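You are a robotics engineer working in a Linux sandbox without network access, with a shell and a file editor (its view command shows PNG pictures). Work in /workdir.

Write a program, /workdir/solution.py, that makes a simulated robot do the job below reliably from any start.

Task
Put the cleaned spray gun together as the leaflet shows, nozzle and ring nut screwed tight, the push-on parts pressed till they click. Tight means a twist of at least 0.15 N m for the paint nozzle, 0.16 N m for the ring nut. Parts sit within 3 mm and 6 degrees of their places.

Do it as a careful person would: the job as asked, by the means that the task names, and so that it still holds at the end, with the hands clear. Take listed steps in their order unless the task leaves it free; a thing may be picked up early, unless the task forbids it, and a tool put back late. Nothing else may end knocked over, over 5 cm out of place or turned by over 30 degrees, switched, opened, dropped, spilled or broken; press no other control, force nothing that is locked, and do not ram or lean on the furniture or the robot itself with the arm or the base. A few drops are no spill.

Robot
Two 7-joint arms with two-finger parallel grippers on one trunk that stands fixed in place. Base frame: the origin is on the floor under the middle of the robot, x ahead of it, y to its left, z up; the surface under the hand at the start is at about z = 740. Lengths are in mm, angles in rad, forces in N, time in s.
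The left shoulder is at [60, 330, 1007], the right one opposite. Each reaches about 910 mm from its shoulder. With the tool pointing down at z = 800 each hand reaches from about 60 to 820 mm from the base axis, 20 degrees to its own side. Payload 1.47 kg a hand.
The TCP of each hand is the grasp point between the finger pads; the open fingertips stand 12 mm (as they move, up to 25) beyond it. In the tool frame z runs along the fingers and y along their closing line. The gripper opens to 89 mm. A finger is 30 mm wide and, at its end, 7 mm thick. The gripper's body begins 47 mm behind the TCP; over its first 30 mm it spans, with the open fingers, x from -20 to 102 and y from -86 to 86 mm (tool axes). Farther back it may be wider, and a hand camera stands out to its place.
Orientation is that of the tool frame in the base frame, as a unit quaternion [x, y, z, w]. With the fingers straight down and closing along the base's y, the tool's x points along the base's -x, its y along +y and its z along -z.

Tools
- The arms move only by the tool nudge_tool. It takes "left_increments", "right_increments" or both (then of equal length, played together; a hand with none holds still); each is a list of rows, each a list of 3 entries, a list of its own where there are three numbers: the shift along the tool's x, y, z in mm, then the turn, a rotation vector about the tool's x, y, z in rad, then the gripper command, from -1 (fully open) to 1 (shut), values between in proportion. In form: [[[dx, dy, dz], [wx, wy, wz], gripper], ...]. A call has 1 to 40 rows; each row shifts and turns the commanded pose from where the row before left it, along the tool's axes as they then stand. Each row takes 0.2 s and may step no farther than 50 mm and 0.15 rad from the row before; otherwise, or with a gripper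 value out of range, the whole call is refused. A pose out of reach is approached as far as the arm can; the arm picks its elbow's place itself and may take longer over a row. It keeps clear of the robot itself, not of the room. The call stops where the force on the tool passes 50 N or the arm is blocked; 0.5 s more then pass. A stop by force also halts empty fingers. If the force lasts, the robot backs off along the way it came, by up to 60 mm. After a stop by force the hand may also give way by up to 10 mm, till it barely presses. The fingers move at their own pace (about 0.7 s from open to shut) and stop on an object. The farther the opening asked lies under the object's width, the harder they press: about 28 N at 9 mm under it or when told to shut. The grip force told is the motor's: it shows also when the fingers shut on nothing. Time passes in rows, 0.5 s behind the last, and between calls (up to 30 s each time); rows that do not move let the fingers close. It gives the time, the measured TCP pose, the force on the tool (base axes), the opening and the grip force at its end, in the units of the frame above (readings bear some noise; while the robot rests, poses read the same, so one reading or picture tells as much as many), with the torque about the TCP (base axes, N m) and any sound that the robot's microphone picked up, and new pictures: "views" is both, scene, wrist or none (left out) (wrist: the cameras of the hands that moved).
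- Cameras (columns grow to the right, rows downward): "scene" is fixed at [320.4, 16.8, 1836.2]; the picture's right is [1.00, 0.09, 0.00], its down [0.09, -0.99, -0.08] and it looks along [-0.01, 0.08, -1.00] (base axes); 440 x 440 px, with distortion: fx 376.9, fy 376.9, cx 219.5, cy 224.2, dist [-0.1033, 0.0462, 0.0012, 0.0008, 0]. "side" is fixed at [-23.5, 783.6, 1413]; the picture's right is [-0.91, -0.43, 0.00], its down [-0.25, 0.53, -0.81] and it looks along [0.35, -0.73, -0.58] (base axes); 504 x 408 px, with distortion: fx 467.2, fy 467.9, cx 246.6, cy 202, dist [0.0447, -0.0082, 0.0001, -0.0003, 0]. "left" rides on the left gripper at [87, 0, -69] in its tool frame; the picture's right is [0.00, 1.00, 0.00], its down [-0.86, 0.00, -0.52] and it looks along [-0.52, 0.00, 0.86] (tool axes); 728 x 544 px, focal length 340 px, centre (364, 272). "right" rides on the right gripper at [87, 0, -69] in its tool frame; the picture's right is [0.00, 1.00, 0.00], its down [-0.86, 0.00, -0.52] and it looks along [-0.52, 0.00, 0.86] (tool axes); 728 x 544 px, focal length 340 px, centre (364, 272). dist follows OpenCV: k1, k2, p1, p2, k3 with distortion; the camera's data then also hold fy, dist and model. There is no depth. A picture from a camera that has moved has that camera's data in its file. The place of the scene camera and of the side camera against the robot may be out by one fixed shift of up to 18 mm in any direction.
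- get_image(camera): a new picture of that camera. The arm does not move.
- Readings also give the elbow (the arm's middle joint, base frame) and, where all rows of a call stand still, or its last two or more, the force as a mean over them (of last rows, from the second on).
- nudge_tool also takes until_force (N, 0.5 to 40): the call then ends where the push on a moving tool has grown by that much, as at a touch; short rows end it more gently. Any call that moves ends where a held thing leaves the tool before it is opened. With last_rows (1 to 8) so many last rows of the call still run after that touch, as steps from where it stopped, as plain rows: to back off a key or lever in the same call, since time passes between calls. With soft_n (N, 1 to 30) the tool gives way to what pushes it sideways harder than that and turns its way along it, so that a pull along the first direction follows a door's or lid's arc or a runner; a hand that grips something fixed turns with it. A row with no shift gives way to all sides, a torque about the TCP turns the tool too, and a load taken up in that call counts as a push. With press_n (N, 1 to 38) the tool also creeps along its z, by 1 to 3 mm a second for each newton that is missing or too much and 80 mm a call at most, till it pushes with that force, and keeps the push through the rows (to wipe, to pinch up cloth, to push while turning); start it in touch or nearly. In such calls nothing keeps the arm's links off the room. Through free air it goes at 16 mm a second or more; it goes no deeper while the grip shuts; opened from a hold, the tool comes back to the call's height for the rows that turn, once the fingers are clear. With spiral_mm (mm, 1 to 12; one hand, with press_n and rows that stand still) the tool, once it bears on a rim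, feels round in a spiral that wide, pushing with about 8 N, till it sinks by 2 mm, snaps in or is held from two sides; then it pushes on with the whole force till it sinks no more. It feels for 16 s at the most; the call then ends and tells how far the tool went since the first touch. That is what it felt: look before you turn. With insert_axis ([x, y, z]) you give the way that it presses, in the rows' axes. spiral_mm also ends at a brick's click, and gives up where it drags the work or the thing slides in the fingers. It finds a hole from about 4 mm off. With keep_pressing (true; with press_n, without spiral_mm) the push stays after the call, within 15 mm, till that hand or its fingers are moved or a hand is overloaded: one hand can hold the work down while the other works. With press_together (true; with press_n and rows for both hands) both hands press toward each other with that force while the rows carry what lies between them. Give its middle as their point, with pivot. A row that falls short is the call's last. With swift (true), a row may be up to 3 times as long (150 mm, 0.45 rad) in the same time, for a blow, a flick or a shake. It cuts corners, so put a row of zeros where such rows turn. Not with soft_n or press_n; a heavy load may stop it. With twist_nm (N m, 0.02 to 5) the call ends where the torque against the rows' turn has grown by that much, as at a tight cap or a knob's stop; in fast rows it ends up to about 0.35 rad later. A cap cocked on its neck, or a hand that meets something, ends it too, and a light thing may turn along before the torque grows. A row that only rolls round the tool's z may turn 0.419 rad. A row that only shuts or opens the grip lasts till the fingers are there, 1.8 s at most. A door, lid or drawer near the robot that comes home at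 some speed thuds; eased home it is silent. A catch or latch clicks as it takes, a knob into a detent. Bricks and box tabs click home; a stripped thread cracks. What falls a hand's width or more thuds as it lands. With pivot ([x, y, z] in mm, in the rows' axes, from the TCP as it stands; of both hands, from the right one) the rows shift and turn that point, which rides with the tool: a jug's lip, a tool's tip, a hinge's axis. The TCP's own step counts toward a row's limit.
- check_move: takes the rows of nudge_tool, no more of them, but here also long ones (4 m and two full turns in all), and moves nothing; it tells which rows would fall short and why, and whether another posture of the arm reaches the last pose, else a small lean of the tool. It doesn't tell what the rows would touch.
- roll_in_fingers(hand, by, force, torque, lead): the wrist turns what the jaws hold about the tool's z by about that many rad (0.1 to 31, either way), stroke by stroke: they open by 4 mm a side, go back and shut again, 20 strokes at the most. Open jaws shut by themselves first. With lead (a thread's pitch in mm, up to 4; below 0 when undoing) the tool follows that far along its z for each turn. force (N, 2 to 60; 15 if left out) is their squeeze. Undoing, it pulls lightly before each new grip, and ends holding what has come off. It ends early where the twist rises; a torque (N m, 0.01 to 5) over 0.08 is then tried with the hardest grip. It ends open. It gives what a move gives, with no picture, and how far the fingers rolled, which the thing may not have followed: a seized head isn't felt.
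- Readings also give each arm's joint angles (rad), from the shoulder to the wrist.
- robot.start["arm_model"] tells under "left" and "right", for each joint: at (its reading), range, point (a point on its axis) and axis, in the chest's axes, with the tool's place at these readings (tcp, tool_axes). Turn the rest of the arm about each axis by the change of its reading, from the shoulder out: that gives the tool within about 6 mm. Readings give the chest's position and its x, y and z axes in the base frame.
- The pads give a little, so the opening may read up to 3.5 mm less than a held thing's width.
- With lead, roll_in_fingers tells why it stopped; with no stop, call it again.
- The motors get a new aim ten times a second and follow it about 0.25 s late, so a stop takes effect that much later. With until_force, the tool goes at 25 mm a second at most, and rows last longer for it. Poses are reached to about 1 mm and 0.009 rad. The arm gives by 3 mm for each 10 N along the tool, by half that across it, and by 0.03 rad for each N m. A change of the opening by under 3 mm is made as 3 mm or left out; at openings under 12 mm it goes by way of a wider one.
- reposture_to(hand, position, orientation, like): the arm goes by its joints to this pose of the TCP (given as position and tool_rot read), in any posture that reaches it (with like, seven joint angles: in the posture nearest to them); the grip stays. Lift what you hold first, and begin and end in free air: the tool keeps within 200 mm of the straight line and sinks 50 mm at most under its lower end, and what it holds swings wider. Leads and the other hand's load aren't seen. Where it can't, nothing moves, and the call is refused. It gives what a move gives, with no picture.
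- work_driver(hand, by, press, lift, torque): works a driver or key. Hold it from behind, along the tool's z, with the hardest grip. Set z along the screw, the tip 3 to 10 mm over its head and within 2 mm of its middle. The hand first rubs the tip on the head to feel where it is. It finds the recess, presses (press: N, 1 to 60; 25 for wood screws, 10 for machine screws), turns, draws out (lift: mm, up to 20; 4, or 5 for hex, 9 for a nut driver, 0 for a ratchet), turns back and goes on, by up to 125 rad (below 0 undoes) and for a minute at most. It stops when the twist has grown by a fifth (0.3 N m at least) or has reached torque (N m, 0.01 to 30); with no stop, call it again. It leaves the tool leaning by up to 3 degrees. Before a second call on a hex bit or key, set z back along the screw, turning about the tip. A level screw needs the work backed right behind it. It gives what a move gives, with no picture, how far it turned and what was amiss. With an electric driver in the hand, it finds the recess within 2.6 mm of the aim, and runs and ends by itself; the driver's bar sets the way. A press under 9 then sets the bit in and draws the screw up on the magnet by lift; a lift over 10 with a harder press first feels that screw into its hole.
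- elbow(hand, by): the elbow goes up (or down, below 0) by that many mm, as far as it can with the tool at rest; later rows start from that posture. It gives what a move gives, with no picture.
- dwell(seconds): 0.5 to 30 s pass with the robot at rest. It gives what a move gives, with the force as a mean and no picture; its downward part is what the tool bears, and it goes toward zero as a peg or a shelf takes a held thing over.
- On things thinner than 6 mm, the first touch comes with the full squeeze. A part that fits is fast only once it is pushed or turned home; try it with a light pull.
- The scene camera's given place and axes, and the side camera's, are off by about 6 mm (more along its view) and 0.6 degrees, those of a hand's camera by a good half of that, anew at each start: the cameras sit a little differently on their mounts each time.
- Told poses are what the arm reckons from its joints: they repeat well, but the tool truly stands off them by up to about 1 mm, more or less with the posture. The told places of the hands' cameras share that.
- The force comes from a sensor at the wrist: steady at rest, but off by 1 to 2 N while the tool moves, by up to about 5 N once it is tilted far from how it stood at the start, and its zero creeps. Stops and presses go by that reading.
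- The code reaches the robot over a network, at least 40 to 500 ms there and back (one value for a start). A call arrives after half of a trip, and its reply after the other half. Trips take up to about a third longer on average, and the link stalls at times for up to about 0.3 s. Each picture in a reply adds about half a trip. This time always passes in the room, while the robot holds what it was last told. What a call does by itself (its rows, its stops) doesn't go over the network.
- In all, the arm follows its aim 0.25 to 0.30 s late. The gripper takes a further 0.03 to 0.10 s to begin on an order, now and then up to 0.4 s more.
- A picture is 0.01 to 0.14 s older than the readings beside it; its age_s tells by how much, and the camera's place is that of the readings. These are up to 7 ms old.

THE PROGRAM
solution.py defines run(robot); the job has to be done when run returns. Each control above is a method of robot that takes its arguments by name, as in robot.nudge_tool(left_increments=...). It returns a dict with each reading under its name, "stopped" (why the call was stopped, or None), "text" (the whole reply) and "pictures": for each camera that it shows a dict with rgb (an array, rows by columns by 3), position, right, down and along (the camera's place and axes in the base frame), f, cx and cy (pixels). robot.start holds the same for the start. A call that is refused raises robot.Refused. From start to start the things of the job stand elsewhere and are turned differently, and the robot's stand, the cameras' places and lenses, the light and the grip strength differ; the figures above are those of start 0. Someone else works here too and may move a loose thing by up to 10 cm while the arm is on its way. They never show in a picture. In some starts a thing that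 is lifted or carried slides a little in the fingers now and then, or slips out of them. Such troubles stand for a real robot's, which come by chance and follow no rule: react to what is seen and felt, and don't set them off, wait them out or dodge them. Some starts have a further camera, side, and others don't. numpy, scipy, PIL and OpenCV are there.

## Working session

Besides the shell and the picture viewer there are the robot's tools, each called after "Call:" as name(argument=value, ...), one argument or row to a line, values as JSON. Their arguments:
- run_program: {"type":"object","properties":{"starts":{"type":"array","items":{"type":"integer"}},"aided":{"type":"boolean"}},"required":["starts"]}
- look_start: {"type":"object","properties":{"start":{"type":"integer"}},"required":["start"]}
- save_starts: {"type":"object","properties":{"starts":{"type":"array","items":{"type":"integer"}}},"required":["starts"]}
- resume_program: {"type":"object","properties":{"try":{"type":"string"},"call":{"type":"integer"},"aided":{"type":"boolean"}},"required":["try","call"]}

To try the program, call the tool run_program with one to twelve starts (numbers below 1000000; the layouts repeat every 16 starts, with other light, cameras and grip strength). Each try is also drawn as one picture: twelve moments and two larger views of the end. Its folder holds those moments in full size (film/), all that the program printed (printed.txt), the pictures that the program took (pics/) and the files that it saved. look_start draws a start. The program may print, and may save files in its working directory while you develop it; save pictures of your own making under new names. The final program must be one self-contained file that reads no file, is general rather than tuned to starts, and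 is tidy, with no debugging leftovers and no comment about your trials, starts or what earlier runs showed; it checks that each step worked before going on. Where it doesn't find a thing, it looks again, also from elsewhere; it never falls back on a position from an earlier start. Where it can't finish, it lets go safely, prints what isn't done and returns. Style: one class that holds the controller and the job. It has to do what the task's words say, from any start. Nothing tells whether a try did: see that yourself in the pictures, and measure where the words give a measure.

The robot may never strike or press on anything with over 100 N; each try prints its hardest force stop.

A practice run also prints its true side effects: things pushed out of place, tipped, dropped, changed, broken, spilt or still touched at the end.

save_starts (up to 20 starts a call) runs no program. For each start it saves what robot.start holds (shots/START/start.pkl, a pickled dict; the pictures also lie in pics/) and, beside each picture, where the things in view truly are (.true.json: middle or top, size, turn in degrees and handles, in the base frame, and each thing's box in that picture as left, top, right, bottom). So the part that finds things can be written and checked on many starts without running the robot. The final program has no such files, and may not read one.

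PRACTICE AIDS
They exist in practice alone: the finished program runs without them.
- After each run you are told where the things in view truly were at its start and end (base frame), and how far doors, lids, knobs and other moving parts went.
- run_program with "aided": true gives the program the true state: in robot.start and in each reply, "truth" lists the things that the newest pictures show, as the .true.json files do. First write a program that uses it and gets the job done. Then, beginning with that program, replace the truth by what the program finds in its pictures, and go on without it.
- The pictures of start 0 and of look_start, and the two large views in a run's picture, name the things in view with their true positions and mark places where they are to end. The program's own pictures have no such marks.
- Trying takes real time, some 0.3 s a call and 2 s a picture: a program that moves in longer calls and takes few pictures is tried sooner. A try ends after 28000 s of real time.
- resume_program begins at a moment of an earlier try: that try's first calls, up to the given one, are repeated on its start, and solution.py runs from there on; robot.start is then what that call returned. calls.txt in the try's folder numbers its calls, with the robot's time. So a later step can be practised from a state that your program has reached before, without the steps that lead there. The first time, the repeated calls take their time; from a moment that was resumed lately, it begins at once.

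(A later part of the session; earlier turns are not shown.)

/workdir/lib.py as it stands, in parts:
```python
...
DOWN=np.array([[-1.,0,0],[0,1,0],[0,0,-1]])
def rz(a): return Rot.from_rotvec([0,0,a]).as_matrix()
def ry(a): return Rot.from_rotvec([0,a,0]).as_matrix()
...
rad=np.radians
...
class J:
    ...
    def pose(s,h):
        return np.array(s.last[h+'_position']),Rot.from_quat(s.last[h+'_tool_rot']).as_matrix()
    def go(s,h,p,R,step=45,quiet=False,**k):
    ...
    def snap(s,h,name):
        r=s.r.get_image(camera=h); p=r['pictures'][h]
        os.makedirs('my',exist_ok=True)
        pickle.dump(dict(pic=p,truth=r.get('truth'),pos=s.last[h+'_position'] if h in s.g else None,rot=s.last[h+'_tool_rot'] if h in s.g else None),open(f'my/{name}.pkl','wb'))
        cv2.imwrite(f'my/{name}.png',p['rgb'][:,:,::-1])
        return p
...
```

View /workdir/tmp/a.png

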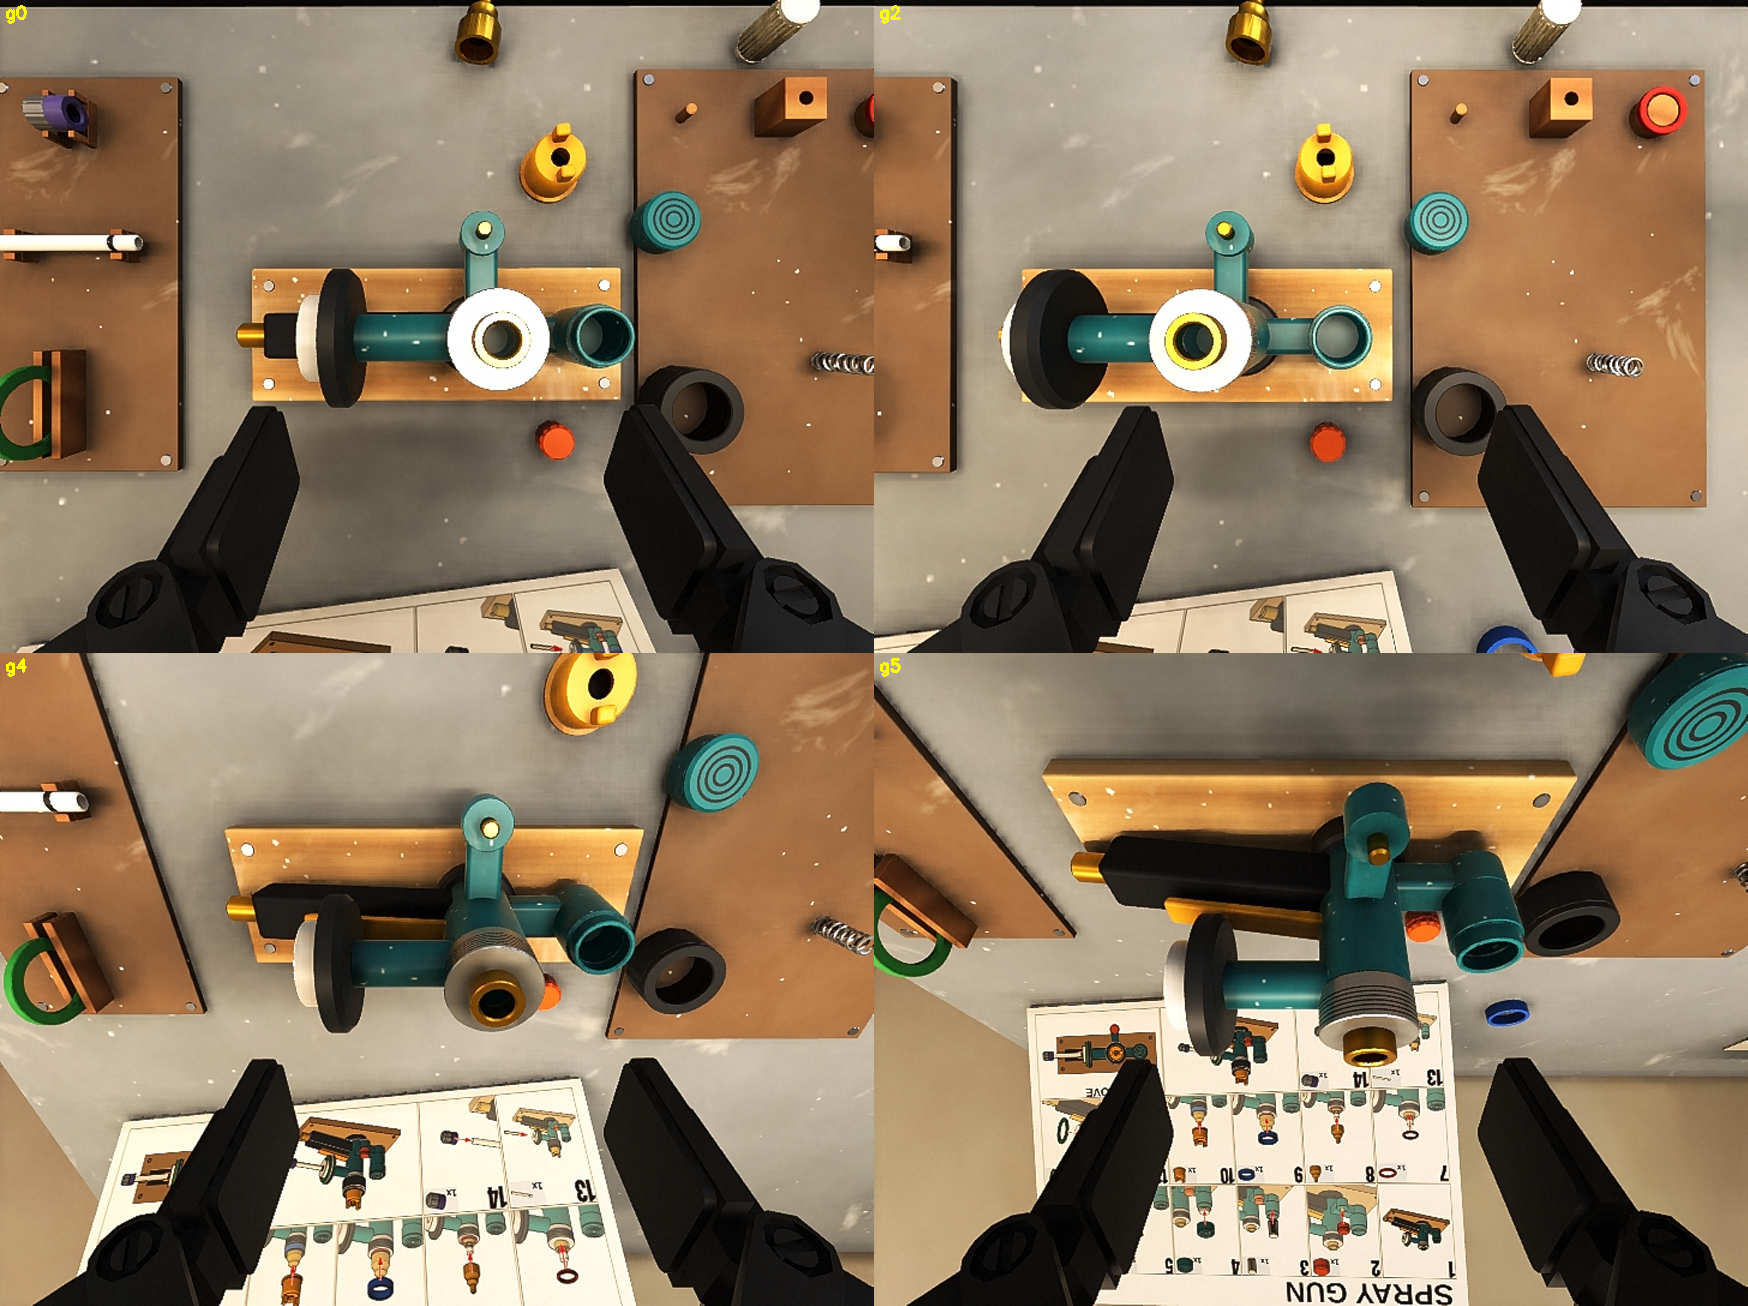

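View /workdir/tmp/b.png

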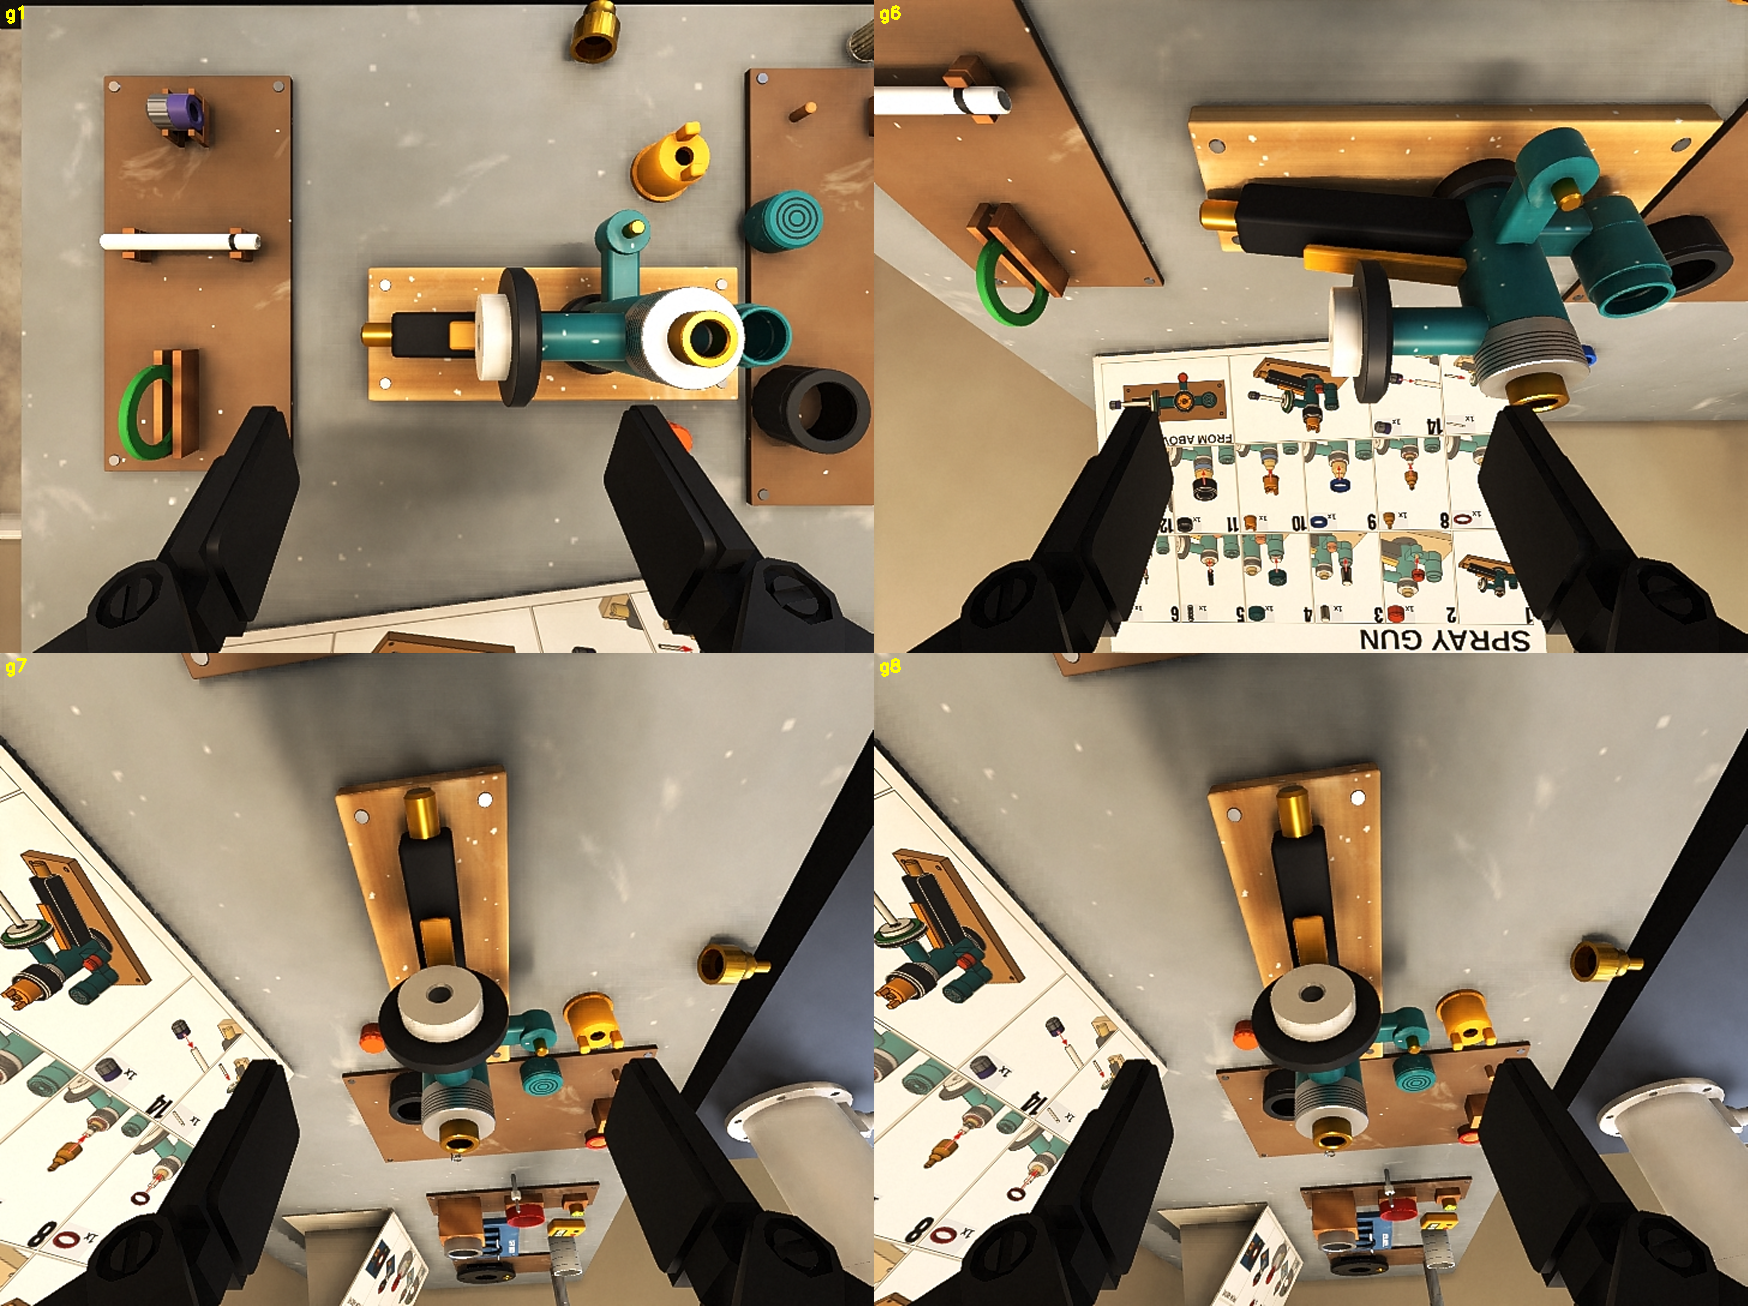

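```bash
cd /workdir; cat > tmp/parts.py <<'EOF'
import pickle,numpy as np,cv2,sys
def proj(p,X):
    d=np.asarray(X)-p['position']; z=d@p['along']
    return np.stack([p['cx']+p['f']*(d@p['right'])/z,p['cy']+p['f']*(d@p['down'])/z],-1)
P='runs/003_start0/my/'
ims=[]
for n,f in [('valve stem','stem0'),('nozzle seal','seal0'),('valve spring','spring0'),('air baffle','baffle0'),('ring nut','nut0'),('fan knob','knob0'),('filter cover','cover0'),('air filter','filter0'),('air cap','cap0'),('cup gasket','gasket1'),('suction tube','tube1'),('tube strainer','strainer1')]:
    d=pickle.load(open(P+f+'.pkl','rb'))
    t=[t for t in d['truth'] if t['name']==n][0]
    u,v=proj(d['pic'],t['centre']).astype(int)
    im=cv2.copyMakeBorder(d['pic']['rgb'][:,:,::-1],200,200,200,200,0)
    r=72 if 'tube1' not in f and 'gasket' not in f else 120
    ims.append(cv2.resize(im[v+200-r:v+200+r,u+200-r:u+200+r],(432,432),interpolation=cv2.INTER_CUBIC)[::-1,::-1])
print(d['truth'][0])
cv2.imwrite('tmp/a.png',np.vstack([np.hstack(ims[i:i+4]) for i in (0,4,8)]))
EOF
python3 tmp/parts.py
```

```text
{'name': 'valve spring', 'centre': [444.0, 301.0, 764.0], 'size': [13.0, 13.0, 36.0], 'yaw': 54.0, 'tilt': 0, 'foot_top_z': [746.0, 782.0]}
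```

View /workdir/tmp/a.png

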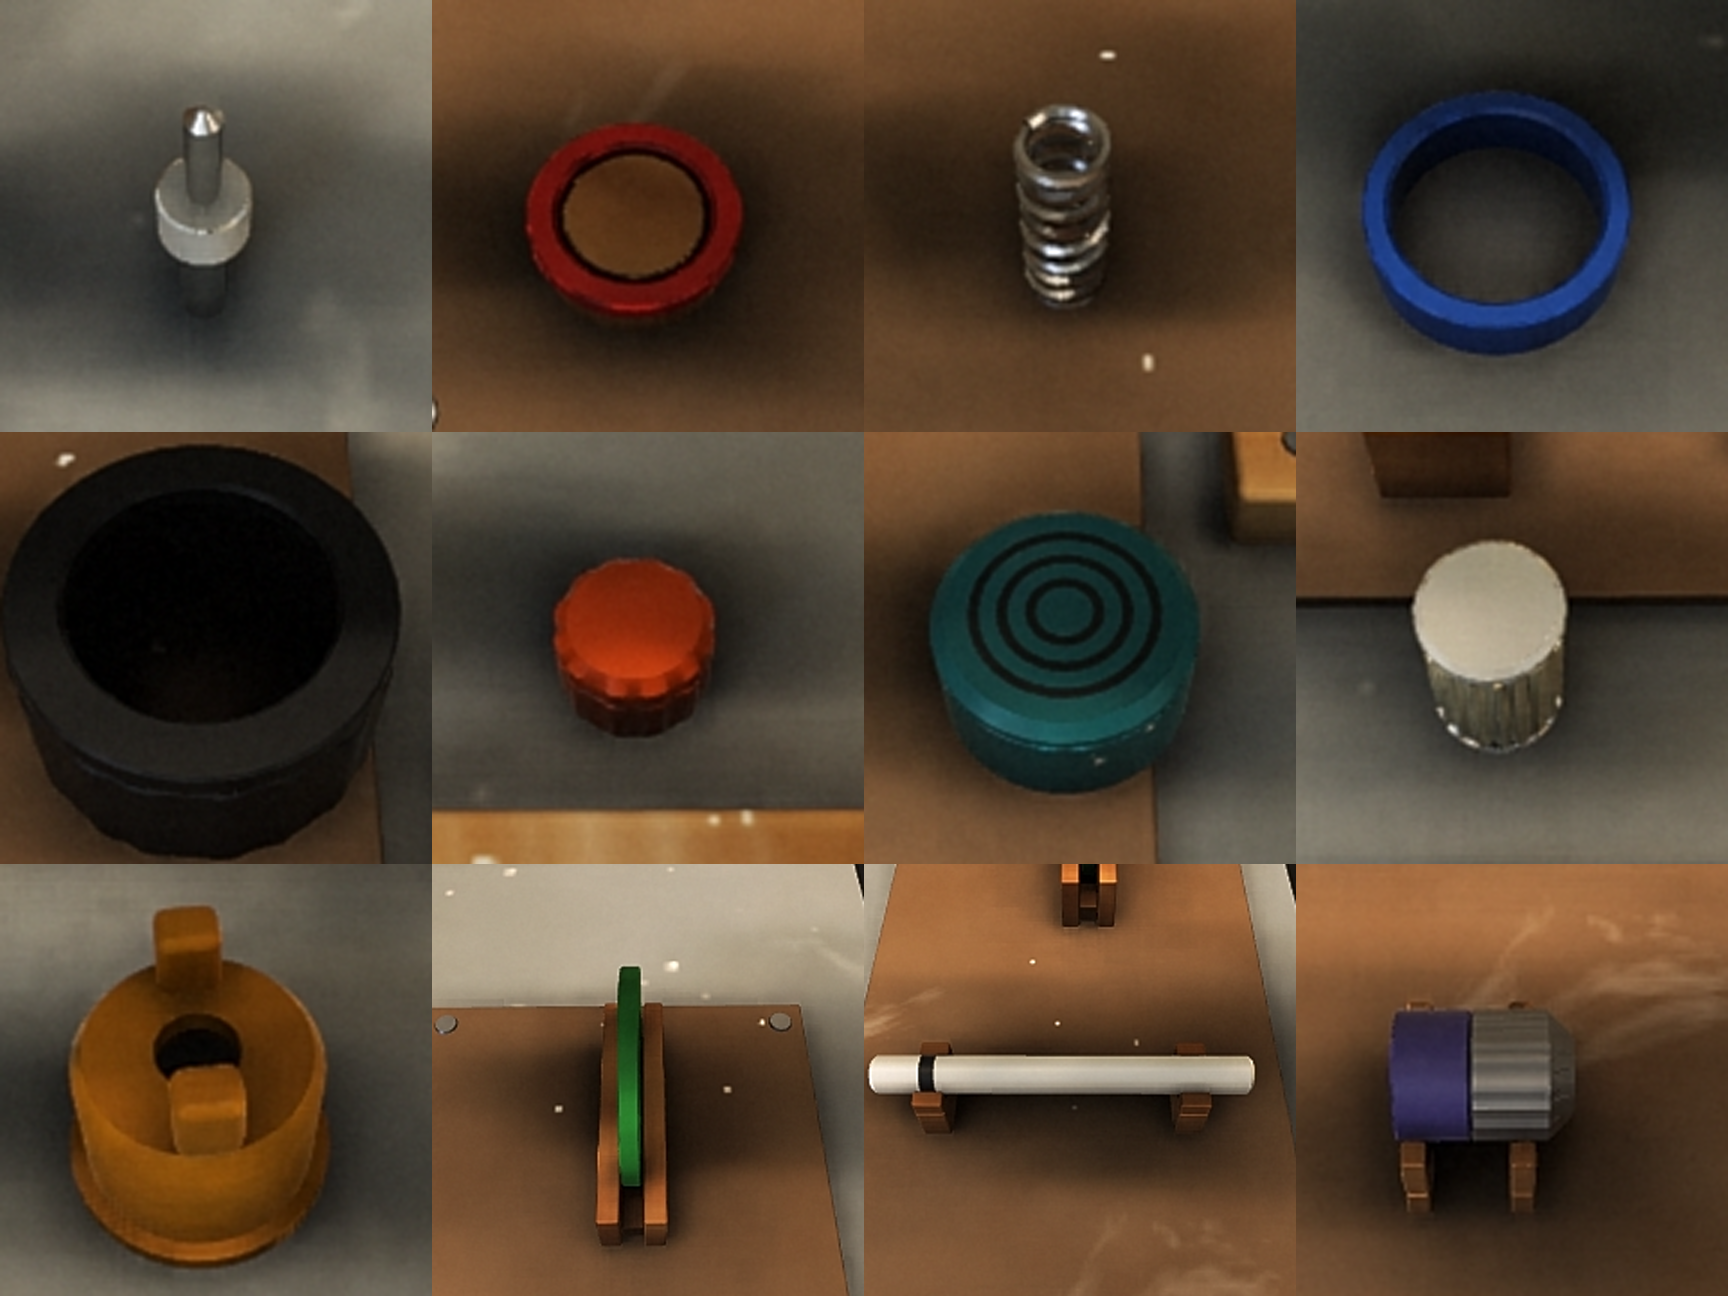

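```bash
cd /workdir; cat > solution.py <<'EOF'
import sys; sys.path.insert(0,'/workdir')
from lib import *
def run(robot):
    sys.stdout=open('log.txt','w',buffering=1)
    t0=time.time()
    j=J(robot)
    j.go('left',[350,500,1050],DOWN)
    h='right'
    j.go(h,[425,65,960],DOWN)
    def rows(r,**k):
        p0,R0=j.pose(h)
        j.last=robot.nudge_tool(right_increments=r,**k)
        p,R=j.pose(h)
        print(r[0],len(r),'->',p,(p-p0).round(1),Rot.from_matrix(R@DOWN.T).as_rotvec().round(3),j.last['time'])
    Z=[[0,0,0],[0,0,0],-1]
    rows([Z]);rows([Z]*5)
    for d in [0.3]*5+[-0.3]*5+[1,1,-1,-1]: rows([[[d,0,0],[0,0,0],-1]])
    for d in [0.3]*4+[-0.3]*4: rows([[[0,d,0],[0,0,0],-1]])
    for d in [5]*4+[-5]*4: rows([[[0,0,d],[0,0,0],-1]])
    for d in [0.004]*3+[-0.004]*3: rows([[[0,0,0],[d,0,0],-1]])
    print('real',time.time()-t0)
    print(robot.check_move(right_increments=[[[0,0,0],[0,0,-1.5],-1]]))
    print(robot.check_move(right_increments=[[[250,0,0],[0,0,0],-1],[[0,0,150],[0,0,0],-1]]))
    G=np.array([425,65,860.])
    for h in ['right','left']:
        k=0
        for yaw in [0,-60,-120,-180,-240,-300]:
            R=rz(rad(yaw))
            j.go(h,G+[0,0,70],R@DOWN); j.snap(h,f'c{h}{k}'); k+=1
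            j.go(h,G+R@[30,0,50],R@ry(rad(30))@DOWN); j.snap(h,f'c{h}{k}'); k+=1
            print(j.last[h+'_joint angles'])
        j.go(h,G+[0,0,100],rz(rad(-200))@DOWN)
        j.go(h,G+[0,0,100],rz(rad(-100))@DOWN)
        j.go(h,[350,-350 if h=='right' else 400,1000],DOWN)
    print('real',time.time()-t0)
    for g in [-0.5,0,0.5,0.75,1,-1]:
        j.last=robot.nudge_tool(left_increments=[[[0,0,0],[0,0,0],g]]); print(g,j.last['left_grip_width'],j.last['time']); j.snap('left',f'f{g}')
EOF
```

```text
(no output)
```

Call:
run_program(
  starts=[0],
)

```text
start 0: the program ran to its end; ended at 122 s after 108 calls; force stops 0; side effects: none; picture: runs/004_start0/film.png
truly, at the start (base frame, mm): valve spring middle [444.0, 301.0, 764.0], turned 54.0 degrees; valve stem middle [375.0, 466.0, 766.0], turned -78.0 degrees; nozzle seal middle [275.0, 340.0, 757.0], turned -90.0 degrees; air baffle middle [651.0, 241.0, 746.0], turned 82.0 degrees; air cap middle [312.0, 114.0, 761.0], turned 6.0 degrees; air filter middle [223.0, 258.0, 761.0], turned 179.0 degrees; paint nozzle middle [212.0, 66.0, 754.0], turned -100.0 degrees; ring nut middle [474.0, 201.0, 760.0], turned -40.0 degrees; filter cover middle [351.0, 188.0, 756.0], turned 57.0 degrees; fan knob middle [498.0, 116.0, 748.0], turned 22.0 degrees; cup gasket middle [473.0, -217.0, 775.0], turned 180.0 degrees; suction tube middle [364.0, -210.0, 763.0], turned 0.0 degrees; tube strainer middle [281.0, -214.0, 764.0], turned 180.0 degrees; leaflet middle [711.0, -35.0, 873.0], turned -83.0 degrees; flow cup middle [460.0, 560.0, 781.0], turned -90.0 degrees; paint sieve middle [360.0, 560.0, 762.0], turned -90.0 degrees
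truly, at the end (base frame, mm): valve spring middle [444.0, 301.0, 764.0], turned 54.0 degrees; valve stem middle [375.0, 466.0, 766.0], turned -78.0 degrees; nozzle seal middle [275.0, 340.0, 757.0], turned -90.0 degrees; air baffle middle [651.0, 241.0, 746.0], turned 82.0 degrees; air cap middle [312.0, 114.0, 761.0], turned 6.0 degrees; air filter middle [223.0, 258.0, 761.0], turned 179.0 degrees; paint nozzle middle [212.0, 66.0, 754.0], turned -100.0 degrees; ring nut middle [474.0, 201.0, 760.0], turned -40.0 degrees; filter cover middle [351.0, 188.0, 756.0], turned 57.0 degrees; fan knob middle [498.0, 116.0, 748.0], turned 22.0 degrees; cup gasket middle [473.0, -217.0, 775.0], turned 180.0 degrees; suction tube middle [364.0, -210.0, 763.0], turned 0.0 degrees; tube strainer middle [281.0, -214.0, 764.0], turned 180.0 degrees; paint sieve middle [360.0, 560.0, 762.0], turned -90.0 degrees; flow cup middle [460.0, 560.0, 781.0], turned -90.0 degrees; bubble level middle [280.0, 560.0, 759.0], turned -90.0 degrees
```

```bash
cd /workdir; cat runs/004_start0/log.txt | cut -c1-900
```

```text
go left [ 350.  500. 1050.] err [-0.6  0.1 -0.4] [-0.002  0.     0.   ] None 1.7 [0.0, 0.0, 0.5]
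go right [425.  65. 960.] err [-0.5 -0.7 -0.6] [-0.002  0.002 -0.002] None 3.4 [0.1, 0.3, -0.2]
[[0, 0, 0], [0, 0, 0], -1] 1 -> [424.4  64.3 959.8] [-0.1  0.   0.4] [0.002 0.    0.   ] 4.3
[[0, 0, 0], [0, 0, 0], -1] 5 -> [424.4  64.3 959.8] [0. 0. 0.] [0.002 0.    0.   ] 6.0
[[0.3, 0, 0], [0, 0, 0], -1] 1 -> [424.4  64.3 959.8] [0. 0. 0.] [0.002 0.    0.   ] 6.9
[[0.3, 0, 0], [0, 0, 0], -1] 1 -> [424.4  64.3 959.8] [0. 0. 0.] [0.002 0.    0.   ] 7.8
[[0.3, 0, 0], [0, 0, 0], -1] 1 -> [423.2  64.3 959.8] [-1.2  0.   0. ] [0. 0. 0.] 8.7
[[0.3, 0, 0], [0, 0, 0], -1] 1 -> [423.2  64.3 959.9] [0.  0.  0.1] [0.002 0.    0.   ] 9.6
[[0.3, 0, 0], [0, 0, 0], -1] 1 -> [423.2  64.3 959.9] [0. 0. 0.] [0.002 0.    0.   ] 10.5
[[-0.3, 0, 0], [0, 0, 0], -1] 1 -> [423.2  64.3 959.9] [0. 0. 0.] [0.002 0.    0.   ] 11.4
[[-0.3, 0, 0], [0, 0, 0], -1] 1 -> [423.2  64.4 959.9] [0.  0.1 0. ] [0.002 0.    0.   ] 12.3
[[-0.3, 0, 0], [0, 0, 0], -1] 1 -> [424.3  64.6 959.8] [ 1.1  0.2 -0.1] [0.002 0.    0.   ] 13.2
[[-0.3, 0, 0], [0, 0, 0], -1] 1 -> [424.3  64.6 959.8] [0. 0. 0.] [0.002 0.    0.   ] 14.1
[[-0.3, 0, 0], [0, 0, 0], -1] 1 -> [424.3  64.6 959.8] [0. 0. 0.] [0.002 0.    0.   ] 15.0
[[1, 0, 0], [0, 0, 0], -1] 1 -> [423.4  64.4 959.8] [-0.9 -0.2  0. ] [0. 0. 0.] 15.9
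[[1, 0, 0], [0, 0, 0], -1] 1 -> [422.4  64.3 959.8] [-1.  -0.1  0. ] [0.002 0.    0.   ] 16.8
[[-1, 0, 0], [0, 0, 0], -1] 1 -> [423.4  64.1 960. ] [ 1.  -0.2  0.2] [0.002 0.    0.   ] 17.7
[[-1, 0, 0], [0, 0, 0], -1] 1 -> [424.4  64.5 959.7] [ 1.   0.4 -0.3] [0.002 0.    0.   ] 18.6
[[0, 0.3, 0], [0, 0, 0], -1] 1 -> [424.3  64.5 959.7] [-0.1  0.   0. ] [0.002 0.    0.   ] 19.5
[[0, 0.3, 0], [0, 0, 0], -1] 1 -> [424.3  65.3 959.8] [0.  0.8 0.1] [0.002 0.    0.   ] 20.4
[[0, 0.3, 0], [0, 0, 0], -1] 1 -> [424.3  65.2 959.8] [ 0.  -0.1  0. ] [0.002 0.    0.   ] 21.3
[[0, 0.3, 0], [0, 0, 0], -1] 1 -> [424.3  65.2 959.8] [0. 0. 0.] [0.002 0.    0.   ] 22.2
[[0, -0.3, 0], [0, 0, 0], -1] 1 -> [424.3  65.2 959.8] [0. 0. 0.] [0.002 0.    0.   ] 23.1
[[0, -0.3, 0], [0, 0, 0], -1] 1 -> [424.3  65.2 959.8] [0. 0. 0.] [0.002 0.    0.   ] 24.0
[[0, -0.3, 0], [0, 0, 0], -1] 1 -> [424.3  65.2 959.8] [0. 0. 0.] [0.002 0.    0.   ] 24.9
[[0, -0.3, 0], [0, 0, 0], -1] 1 -> [424.1  64.3 959.7] [-0.2 -0.9 -0.1] [0.002 0.    0.   ] 25.8
[[0, 0, 5], [0, 0, 0], -1] 1 -> [424.3  64.5 954.4] [ 0.2  0.2 -5.3] [0.    0.002 0.   ] 26.7
[[0, 0, 5], [0, 0, 0], -1] 1 -> [424.7  64.7 950. ] [ 0.4  0.2 -4.4] [0.    0.002 0.   ] 27.6
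[[0, 0, 5], [0, 0, 0], -1] 1 -> [424.9  64.9 944.7] [ 0.2  0.2 -5.3] [0.    0.002 0.   ] 28.5
[[0, 0, 5], [0, 0, 0], -1] 1 -> [424.8  65.  940.3] [-0.1  0.1 -4.4] [0. 0. 0.] 29.4
[[0, 0, -5], [0, 0, 0], -1] 1 -> [424.5  64.7 945.4] [-0.3 -0.3  5.1] [0.002 0.    0.   ] 30.4
[[0, 0, -5], [0, 0, 0], -1] 1 -> [424.5  64.8 949.9] [0.  0.1 4.5] [0.002 0.    0.   ] 31.2
[[0, 0, -5], [0, 0, 0], -1] 1 -> [424.4  64.5 955.3] [-0.1 -0.3  5.4] [0. 0. 0.] 32.1
[[0, 0, -5], [0, 0, 0], -1] 1 -> [424.4  64.5 959.6] [0.  0.  4.3] [0. 0. 0.] 33.0
[[0, 0, 0], [0.004, 0, 0], -1] 1 -> [424.7  64.8 959.9] [0.3 0.3 0.3] [-0.006  0.     0.   ] 34.0
[[0, 0, 0], [0.004, 0, 0], -1] 1 -> [424.6  64.8 960. ] [-0.1  0.   0.1] [-0.006  0.     0.   ] 34.9
[[0, 0, 0], [0.004, 0, 0], -1] 1 -> [424.6  64.8 960. ] [0. 0. 0.] [-0.006  0.     0.   ] 35.7
[[0, 0, 0], [-0.004, 0, 0], -1] 1 -> [424.6  64.8 960. ] [0. 0. 0.] [-0.006  0.     0.   ] 36.6
[[0, 0, 0], [-0.004, 0, 0], -1] 1 -> [424.6  64.8 960. ] [0. 0. 0.] [-0.006  0.     0.   ] 37.5
[[0, 0, 0], [-0.004, 0, 0], -1] 1 -> [424.5  64.7 960. ] [-0.1 -0.1  0. ] [0.002 0.    0.   ] 38.4
real 11.873046398162842
{'stopped': None, 'text': 'every row is in reach', 'every row is in reach': '', 'pictures': {}}
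{'stopped': None, 'text': 'every row is in reach', 'every row is in reach': '', 'pictures': {}}
go right [425.  65. 930.] err [0.4 0.5 0.5] [0. 0. 0.] None 39.6 [0.1, 0.0, -0.3]
go right [455.  65. 910.] err [ 0.  -0.3 -0.5] [-0.004  0.     0.001] None 41.5 [0.5, -0.2, -0.2]
[0.3, 0.794, 0.578, 1.183, -0.033, 1.635, -2.332]
go right [425.  65. 930.] err [ 0.  -0.1  0.6] [ 0.004  0.002 -0.003] None 44.5 [-0.3, -0.3, -0.4]
go right [440.  39. 910.] err [ 0.  -0.4  0.1] [-0.005 -0.007  0.   ] None 46.3 [-0.2, -0.1, 0.0]
[0.126, 0.265, 0.497, 1.988, 0.492, 0.932, -1.791]
go right [425.  65. 930.] err [-0.2  0.4 -0.4] [-0.001  0.002  0.002] None 49.1 [-0.4, 0.2, -0.3]
go right [410.  39. 910.] err [ 0.3 -0.5  0.7] [ 0.002  0.004 -0.001] None 50.8 [-0.2, 0.4, 0.5]
[0.442, -0.031, 0.386, 2.449, 0.534, 0.243, -0.703]
go right [425.  65. 930.] err [-0.2  0.  -0.9] [-0.002 -0.004 -0.   ] None 53.7 [0.0, 0.3, 0.1]
go right [395.  65. 910.] err [-0.3  0.   0.8] [-0.001 -0.002  0.004] None 55.5 [0.1, 0.6, 0.2]
[0.667, 0.082, 0.328, 2.224, -0.775, 0.686, 1.562]
go right [425.  65. 930.] err [ 0.  -0.2 -0.6] [ 0.003  0.005 -0.004] None 58.2 [-0.5, 0.8, -0.2]
go right [410.  91. 910.] err [ 0.8 -0.1  0.6] [ 0.007 -0.005  0.003] None 60.0 [0.0, 0.3, 0.3]
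[0.89, 0.517, 0.22, 1.536, -0.55, 1.428, 2.318]
go right [425.  65. 930.] err [-0.4 -0.4 -0.6] [-0.005  0.004  0.   ] None 62.7 [-0.4, 0.0, 0.1]
go right [440.  91. 910.] err [-0.2  0.7 -0.7] [-0.002  0.    -0.002] None 64.7 [-0.1, 0.0, -0.8]
[0.845, 0.988, 0.091, 0.703, -0.154, 1.972, 2.988]
go right [425.  65. 960.] err [-0.7  0.5  0.3] [-0.001 -0.004  0.005] None 68.2 [-0.8, 1.0, 0.5]
go right [425.  65. 960.] err [ 0.3 -0.5  0.4] [ 0.003 -0.003 -0.002] None 71.5 [-0.1, 0.5, 0.2]
go right [ 350. -350. 1000.] err [-0.4 -0.3  1.5] [ 0.     0.006 -0.002] None 75.0 [-0.4, 1.0, 0.0]
go left [425.  65. 930.] err [-0.2  0.3 -0.6] [0.004 0.002 0.002] None 77.9 [-0.2, 0.6, -0.1]
go left [455.  65. 910.] err [ 0.1 -0.1  0.7] [-0.005  0.002 -0.005] None 79.7 [-0.2, 1.5, 0.3]
[-1.789, -0.979, 1.759, 1.522, 0.929, 1.967, 3.058]
go left [425.  65. 930.] err [-0.1  0.3 -0.2] [ 0.004 -0.005  0.002] None 82.4 [-0.3, 0.4, 0.1]
go left [440.  39. 910.] err [0.6 0.4 0.1] [-0.006  0.004 -0.001] None 84.2 [-0.7, 1.0, 0.8]
[-1.552, -1.009, 1.785, 1.489, 0.6, 1.785, 2.279]
go left [425.  65. 930.] err [-0.7 -0.7  0. ] [ 0.005 -0.004 -0.002] None 86.9 [-0.2, 0.4, 0.2]
go left [410.  39. 910.] err [ 0.3 -0.1  0.5] [-0.002 -0.004  0.006] None 88.7 [-0.3, 0.2, 1.0]
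[-0.948, -0.892, 1.609, 2.058, 0.408, 1.154, 1.513]
go left [425.  65. 930.] err [0.6 0.  0.2] [-0.     0.002 -0.008] None 91.5 [-0.3, 0.8, -0.1]
go left [395.  65. 910.] err [-0.9  0.4 -0.6] [-0.003  0.002  0.003] None 93.3 [-0.4, -0.3, 0.0]
[-0.37, -0.641, 1.227, 2.635, 0.497, 0.429, 0.473]
go left [425.  65. 930.] err [ 0.1 -0.5  0. ] [-0.001 -0.002  0.002] None 96.0 [-0.2, 0.0, -0.4]
go left [410.  91. 910.] err [0.2 0.  0.3] [ 0.003  0.001 -0.004] None 97.8 [-0.3, -0.1, -0.3]
[-0.07, -0.351, 0.63, 2.639, 1.009, 0.517, -1.304]
go left [425.  65. 930.] err [ 0.4  0.  -0.3] [-0.002 -0.001  0.004] None 100.6 [-0.1, 0.4, -0.1]
go left [440.  91. 910.] err [0.3 0.4 0.6] [ 0.004  0.002 -0.001] None 102.5 [0.0, 0.4, -0.5]
[-0.267, 0.089, 0.613, 2.171, 0.534, 1.066, -2.053]
go left [425.  65. 960.] err [ 0.1  0.1 -0.4] [-0.001 -0.004  0.001] None 106.0 [-0.5, 0.5, 0.1]
go left [425.  65. 960.] err [-0.3 -0.4 -0.6] [-0.005  0.003  0.003] None 109.3 [0.1, 0.5, 0.2]
go left [ 350.  400. 1000.] err [0.4 0.4 1.7] [-0.002 -0.002  0.   ] None 112.6 [-0.3, 0.6, -0.2]
real 50.42215275764465
-0.5 67.0 113.7
0 44.0 115.1
0.5 21.8 116.7
0.75 10.7 118.0
1 0.0 119.6
-1 88.8 121.3
```

```bash
cd /workdir; cat > tmp/v0.py <<'EOF'
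import numpy as np, cv2, pickle
from scipy.spatial.transform import Rotation as Rot
np.set_printoptions(suppress=True,precision=3,linewidth=170)
def pose(p=(0,0,0),w=(0,0,0)):
    T=np.eye(4);T[:3,:3]=Rot.from_rotvec(w).as_matrix();T[:3,3]=p;return T
def app(T,X): return X@T[:3,:3].T+T[:3,3]
inv=np.linalg.inv
def camT(p):
    T=np.eye(4);M=np.array([p['right'],p['down'],p['along']]).T
    u,_,vt=np.linalg.svd(M);T[:3,:3]=u@vt;T[:3,3]=p['position'];return T
def proj(C,X,f=340.5):
    Y=(X-C[:3,3])@C[:3,:3]
    return Y[...,:2]/Y[...,2:]*f+[363.5,271.5]
# profile: counter-clockwise polygon in (r,z): out along the bottom, up the outside, in along the top
def outline(prof,eye,counts):
    P=[];T=[];O=[];I=[]
    n=len(prof);d=np.roll(prof,-1,0)-prof;L=np.linalg.norm(d,axis=1)+1e-9
    nr=np.stack([d[:,1],-d[:,0]],1)/L[:,None]
    rho=np.hypot(eye[0],eye[1]);ph=np.arctan2(eye[1],eye[0])
    for i,(r,z) in enumerate(prof):
        k,m=counts[i]
        if k:
            a=np.arange(k)*2*np.pi/k;c,s=np.cos(a),np.sin(a);o=nr[i]+nr[i-1]
            P.append(np.stack([r*c,r*s,z+0*a],1));T.append(np.stack([-s,c,0*a],1));O.append(np.stack([o[0]*c,o[0]*s,o[1]+0*a],1));I+= [i]*k
        if m:
            t=(np.arange(m)+.5)/m;q=prof[i]+t[:,None]*d[i]
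            cs=(r-nr[i,1]*(eye[2]-z)/nr[i,0])/rho
            for sg in(-1,1):
                a=ph+sg*np.arccos(np.clip(cs,-1,1));c,s=np.cos(a),np.sin(a)
                P.append(np.stack([q[:,0]*c,q[:,0]*s,q[:,1]],1));T.append(np.tile([d[i,0]*c/L[i],d[i,0]*s/L[i],d[i,1]/L[i]],(m,1)))
                O.append(np.tile(np.array([nr[i,0]*c,nr[i,0]*s,nr[i,1]])*(1 if abs(cs)<1 else -3),(m,1)));I+=[100+i]*m
    return np.vstack(P),np.vstack(T),np.vstack(O),np.array(I)
def counts(prof,skip=(),step=1.2):
    d=np.roll(prof,-1,0)-prof;out=[]
    for i,(r,z) in enumerate(prof):
        out.append((int(2*np.pi*r/step) if r>0.5 and i not in skip else 0,int(np.hypot(*d[i])/step) if d[i,1]>0.5 and r>0 and 100+i not in skip else 0))
    return out
def hit_rev(prof,X,eye):
    D=eye-X;h=np.zeros(len(X),bool)
    a2=(D[:,:2]**2).sum(1);b2=(D[:,:2]*X[:,:2]).sum(1);c2=(X[:,:2]**2).sum(1)
    with np.errstate(all='ignore'):
        for (r0,z0),(r1,z1) in zip(prof,np.roll(prof,-1,0)):
            if r0==0 and r1==0: continue
            if abs(z1-z0)<1e-6:
                t=(z0-X[:,2])/D[:,2];q=a2*t*t+2*b2*t+c2
                h|=(t>0)&(t<1)&(q>=min(r0,r1)**2)&(q<=max(r0,r1)**2)
            else:
                k=(r1-r0)/(z1-z0);u=r0+k*(X[:,2]-z0);v=k*D[:,2]
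                a=a2-v*v;b=b2-u*v;c=c2-u*u;s=np.sqrt(b*b-a*c)
                for t in((-b-s)/a,(-b+s)/a):
                    z=X[:,2]+t*D[:,2];h|=(t>0)&(t<1)&(z>=min(z0,z1))&(z<=max(z0,z1))
    return h
def hit_box(lo,hi,X,eye):
    D=eye-X
    with np.errstate(all='ignore'):
        a=(np.array(lo)-X)/D;b=(np.array(hi)-X)/D
    t0=np.minimum(a,b).max(1);t1=np.maximum(a,b).min(1)
    return (t1>np.maximum(t0,0))&(t0<1)
def samples(solids,eye,cnt):
    out=[]
    for j,((T,prof,*_),c) in enumerate(zip(solids,cnt)):
        P,Tn,O,I=outline(np.array(prof,float),app(inv(T),eye),c)
        out.append((app(T,P),Tn@T[:3,:3].T,O@T[:3,:3].T,I+1000*j))
    return [np.concatenate(x) for x in zip(*out)]
def visible(solids,boxes,X,eye):
    h=np.zeros(len(X),bool)
    for T,prof,*_ in solids:
        Ti=inv(T);h|=hit_rev(np.array(prof,float),app(Ti,X),app(Ti,eye))
    for T,lo,hi in boxes:
        Ti=inv(T);h|=hit_box(lo,hi,app(Ti,X),app(Ti,eye))
    return ~h
def prep(rgb):
    return cv2.GaussianBlur(rgb.astype(np.float32),(0,0),0.6)
def search(img,uv,n,R):
    s=np.arange(-R-1,R+1.01,0.25)
    t=np.stack([-n[:,1],n[:,0]],1)
    v=0
    for k in(-1,0,1):
        q=(uv[:,None]+s[None,:,None]*n[:,None]+k*t[:,None]).astype(np.float32)
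        v=v+cv2.remap(img,q[...,0],q[...,1],cv2.INTER_CUBIC,borderMode=cv2.BORDER_REPLICATE)/3
    g=np.linalg.norm(v[:,6:]-v[:,:-6],axis=2);s=s[3:-3]
    pk=(g[:,1:-1]>g[:,:-2])&(g[:,1:-1]>=g[:,2:])
    sc=np.where(pk,np.sqrt(g[:,1:-1])*np.exp(-0.5*(s[1:-1]/(0.6*R))**2),0)
    i=sc.argmax(1)+1;r=np.arange(len(i))
    a,b,c=g[r,i-1],g[r,i],g[r,i+1]
    off=s[i]+0.25*np.clip(0.5*(a-c)/(a-2*b+c-1e-9),-1,1)
    return off,np.where(sc.max(1)>0,b,0)
MOUNT=np.eye(4);MOUNT[:3,:3]=np.array([[0,1,0],[-0.856,0,-0.517],[-0.517,0,0.856]]).T;MOUNT[:3,3]=[87,0,-69]
def tip(w): return 12+np.sqrt(55**2-(35.465-(88.8-w)/2)**2)-42.04
def fingers(Tt,w):
    z=tip(w)
    return [(Tt,[-17,w/2-1,z-70],[17,w/2+12,z+2]),(Tt,[-17,-w/2-12,z-70],[17,-w/2+1,z+2]),(Tt,[-20,w/2+8,z-90],[20,w/2+45,z-25]),(Tt,[-20,-w/2-45,z-90],[20,-w/2-8,z-25])]
def draw(rgb,uv,sc=4,pad=15,col=None,box=None):
    x0,y0=np.maximum(uv.min(0)-pad,0).astype(int);x1,y1=np.minimum(uv.max(0)+pad,[728,544]).astype(int)
    if box: x0,y0,x1,y1=box
    im=cv2.resize(np.ascontiguousarray(rgb[y0:y1,x0:x1,::-1]),None,fx=sc,fy=sc,interpolation=cv2.INTER_CUBIC)
    for i,q in enumerate((uv-[x0,y0]+.5)*sc-.5):
        cv2.circle(im,(int(q[0]*4),int(q[1]*4)),4,(255,0,255) if col is None or col[i] else (0,255,255),-1,cv2.LINE_AA,2)
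    return im
def tile(ims,cols):
    H=max(i.shape[0] for i in ims);W=max(i.shape[1] for i in ims)
    ims=[cv2.copyMakeBorder(i,0,H-i.shape[0],0,W-i.shape[1],0) for i in ims]
    while len(ims)%cols: ims.append(np.zeros_like(ims[0]))
    return np.vstack([np.hstack(ims[i:i+cols]) for i in range(0,len(ims),cols)])
def bundle(views,build,p0,free,radii=(6,4,3,2,1.5,1.5),verbose=True):
    """views: dict(rgb,C,cam,w); build(p,view)->solids,boxes ; camera corrections p[cam+'0'..'5']"""
    p=dict(p0)
    def cam(p,v):
        c=v['cam'];return v['C']@pose([p[c+str(i)] for i in range(3)],np.array([p[c+str(i)] for i in range(3,6)])/200)
    for v in views: v.setdefault('img',prep(v['rgb']))
    for R in radii:
        A=[];B=[];W=[];ID=[]
        for v in views:
            sol,box=build(p,v);cnt=[counts(np.array(s[1],float),s[2] if len(s)>2 else ()) for s in sol]
            C=cam(p,v);X,Tn,O,I=samples(sol,C[:3,3],cnt)
            uv=proj(C,X,p['f']);t=proj(C,X+.1*Tn,p['f'])-uv;L=np.linalg.norm(t,axis=1);n=np.stack([t[:,1],-t[:,0]],1)/L[:,None]
            ok=visible(sol,box+fingers(C@inv(MOUNT),v['w']),X+.15*O,C[:3,3])&(uv>5).all(1)&(uv<[722,538]).all(1)&((X-C[:3,3])@C[:3,2]>20)
            v['uv']=uv[ok]
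            if not ok.any(): continue
            off,g=search(v['img'],uv[ok],n[ok],R)
            v['good']=(abs(off)<0.7)&(g>8);v['off']=off
            J=[]
            for k in free:
                q=dict(p);q[k]+=0.02;C2=cam(q,v)
                X2=X if k[:-1] in('left','right') or k=='f' else samples(build(q,v)[0],C2[:3,3],cnt)[0]
                J.append(((proj(C2,X2[ok],q['f'])-uv[ok])*n[ok]).sum(1)/0.02)
            A.append(np.array(J).T.reshape(len(off),-1));B.append(off);W.append(np.clip(g/30,0,1)*(g>6));ID.append(I[ok])
        A=np.vstack(A);B=np.concatenate(B);W=np.concatenate(W);ID=np.concatenate(ID)
        d=np.zeros(len(free))
        for it in range(6):
            r=B-A@d;w=W/(1+(r/(0.25*R))**2)
            d=np.linalg.solve(A.T@(A*w[:,None])+2*np.eye(len(free)),A.T@(w*B))
        for k,x in zip(free,d): p[k]+=x
        if verbose: print(R,len(B),'med',np.median(abs(r[W>.5])).round(3))
    return p,(ID,r,W)
def load(f,cam,w=88.8):
    d=pickle.load(open(f,'rb'));return dict(rgb=d['pic']['rgb'],C=camT(d['pic']),cam=cam,w=w,d=d)
CAM0={c+str(i):0. for c in('left','right') for i in range(6)};CAM0['f']=340.5
EOF
cat > tmp/gunfit.py <<'EOF'
import sys;sys.path.insert(0,'tmp')
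from v0 import *
def build(p,v):
    G=pose([p['gx'],p['gy'],740],[0,0,p['yaw']/200])
    S=[(G,[(0,20),(p['br'],20),(p['br'],p['tz0']),(p['tr'],p['tz0']),(p['tr'],p['tz']),(p['or'],p['tz']),(p['or'],p['oz']),(p['ir'],p['oz']),(p['ir'],100),(0,100)],(1,2,3,8)),
       (G@pose([p['fx'],p['fy'],0]),[(0,40),(p['fr0'],40),(p['fr0'],p['fz0']),(p['fr'],p['fz0']),(p['fr'],p['fz']),(p['fi'],p['fz']),(p['fi'],50),(0,50)],(1,6)),
       (G@pose([p['px'],p['py'],0]),[(0,50),(p['pr0'],50),(p['pr0'],p['pz0']),(p['pr'],p['pz0']),(p['pr'],p['pz']),(0,p['pz'])],(1,)),
       (G@pose([p['cx'],0,p['cz']],[np.pi/2,0,0]),[(0,18),(p['ar'],18),(p['ar'],p['c0']),(p['cr'],p['c0']),(p['cr'],p['c1']),(p['wr'],p['c1']),(p['wr'],p['c2']),(p['hr'],p['c2']),(p['hr'],60),(0,60)],(1,8))]
    for i in range(4): S.append((G@pose([p[f'sx{i}'],p[f'sy{i}'],0]),[(0,p['sz']-1),(p['sr'],p['sz']-1),(p['sr'],p['sz']),(0,p['sz'])],(1,)))
    B=[(G,[-56,-8,45],[0,8,66]),(G,[-10,0,40],[10,60,60]),(G,[-14,-135,20],[14,0,62])]
    return S,B
p=dict(CAM0,gx=425,gy=65,yaw=0,br=20,tz0=105,tr=21,tz=123.5,oz=131,ir=8,fx=0,fy=60,fr0=17,fz0=78,fr=15,fz=84,fi=13,px=-56,py=0,pr0=12,pz0=66,pr=4,pz=76,cx=0,cz=96,ar=11,c0=58,cr=34,c1=68,wr=21,c2=80,hr=5.5,sz=13,sr=3.5)
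p['or']=11
for i,(x,y) in enumerate([(-33,-153),(-33,74),(33,-153),(33,74)]): p[f'sx{i}']=x;p[f'sy{i}']=y
if __name__=='__main__':
    V=[load(f'runs/003_start0/my/g{i}.pkl','right') for i in(0,5,6,7)]
    bundle(V,build,p,['gx'],radii=(3,))
    cv2.imwrite('tmp/a.png',tile([draw(v['rgb'],v['uv'],2.2) for v in V],2))
EOF
python3 tmp/gunfit.py
```

```text
3 4542 med 0.818
```

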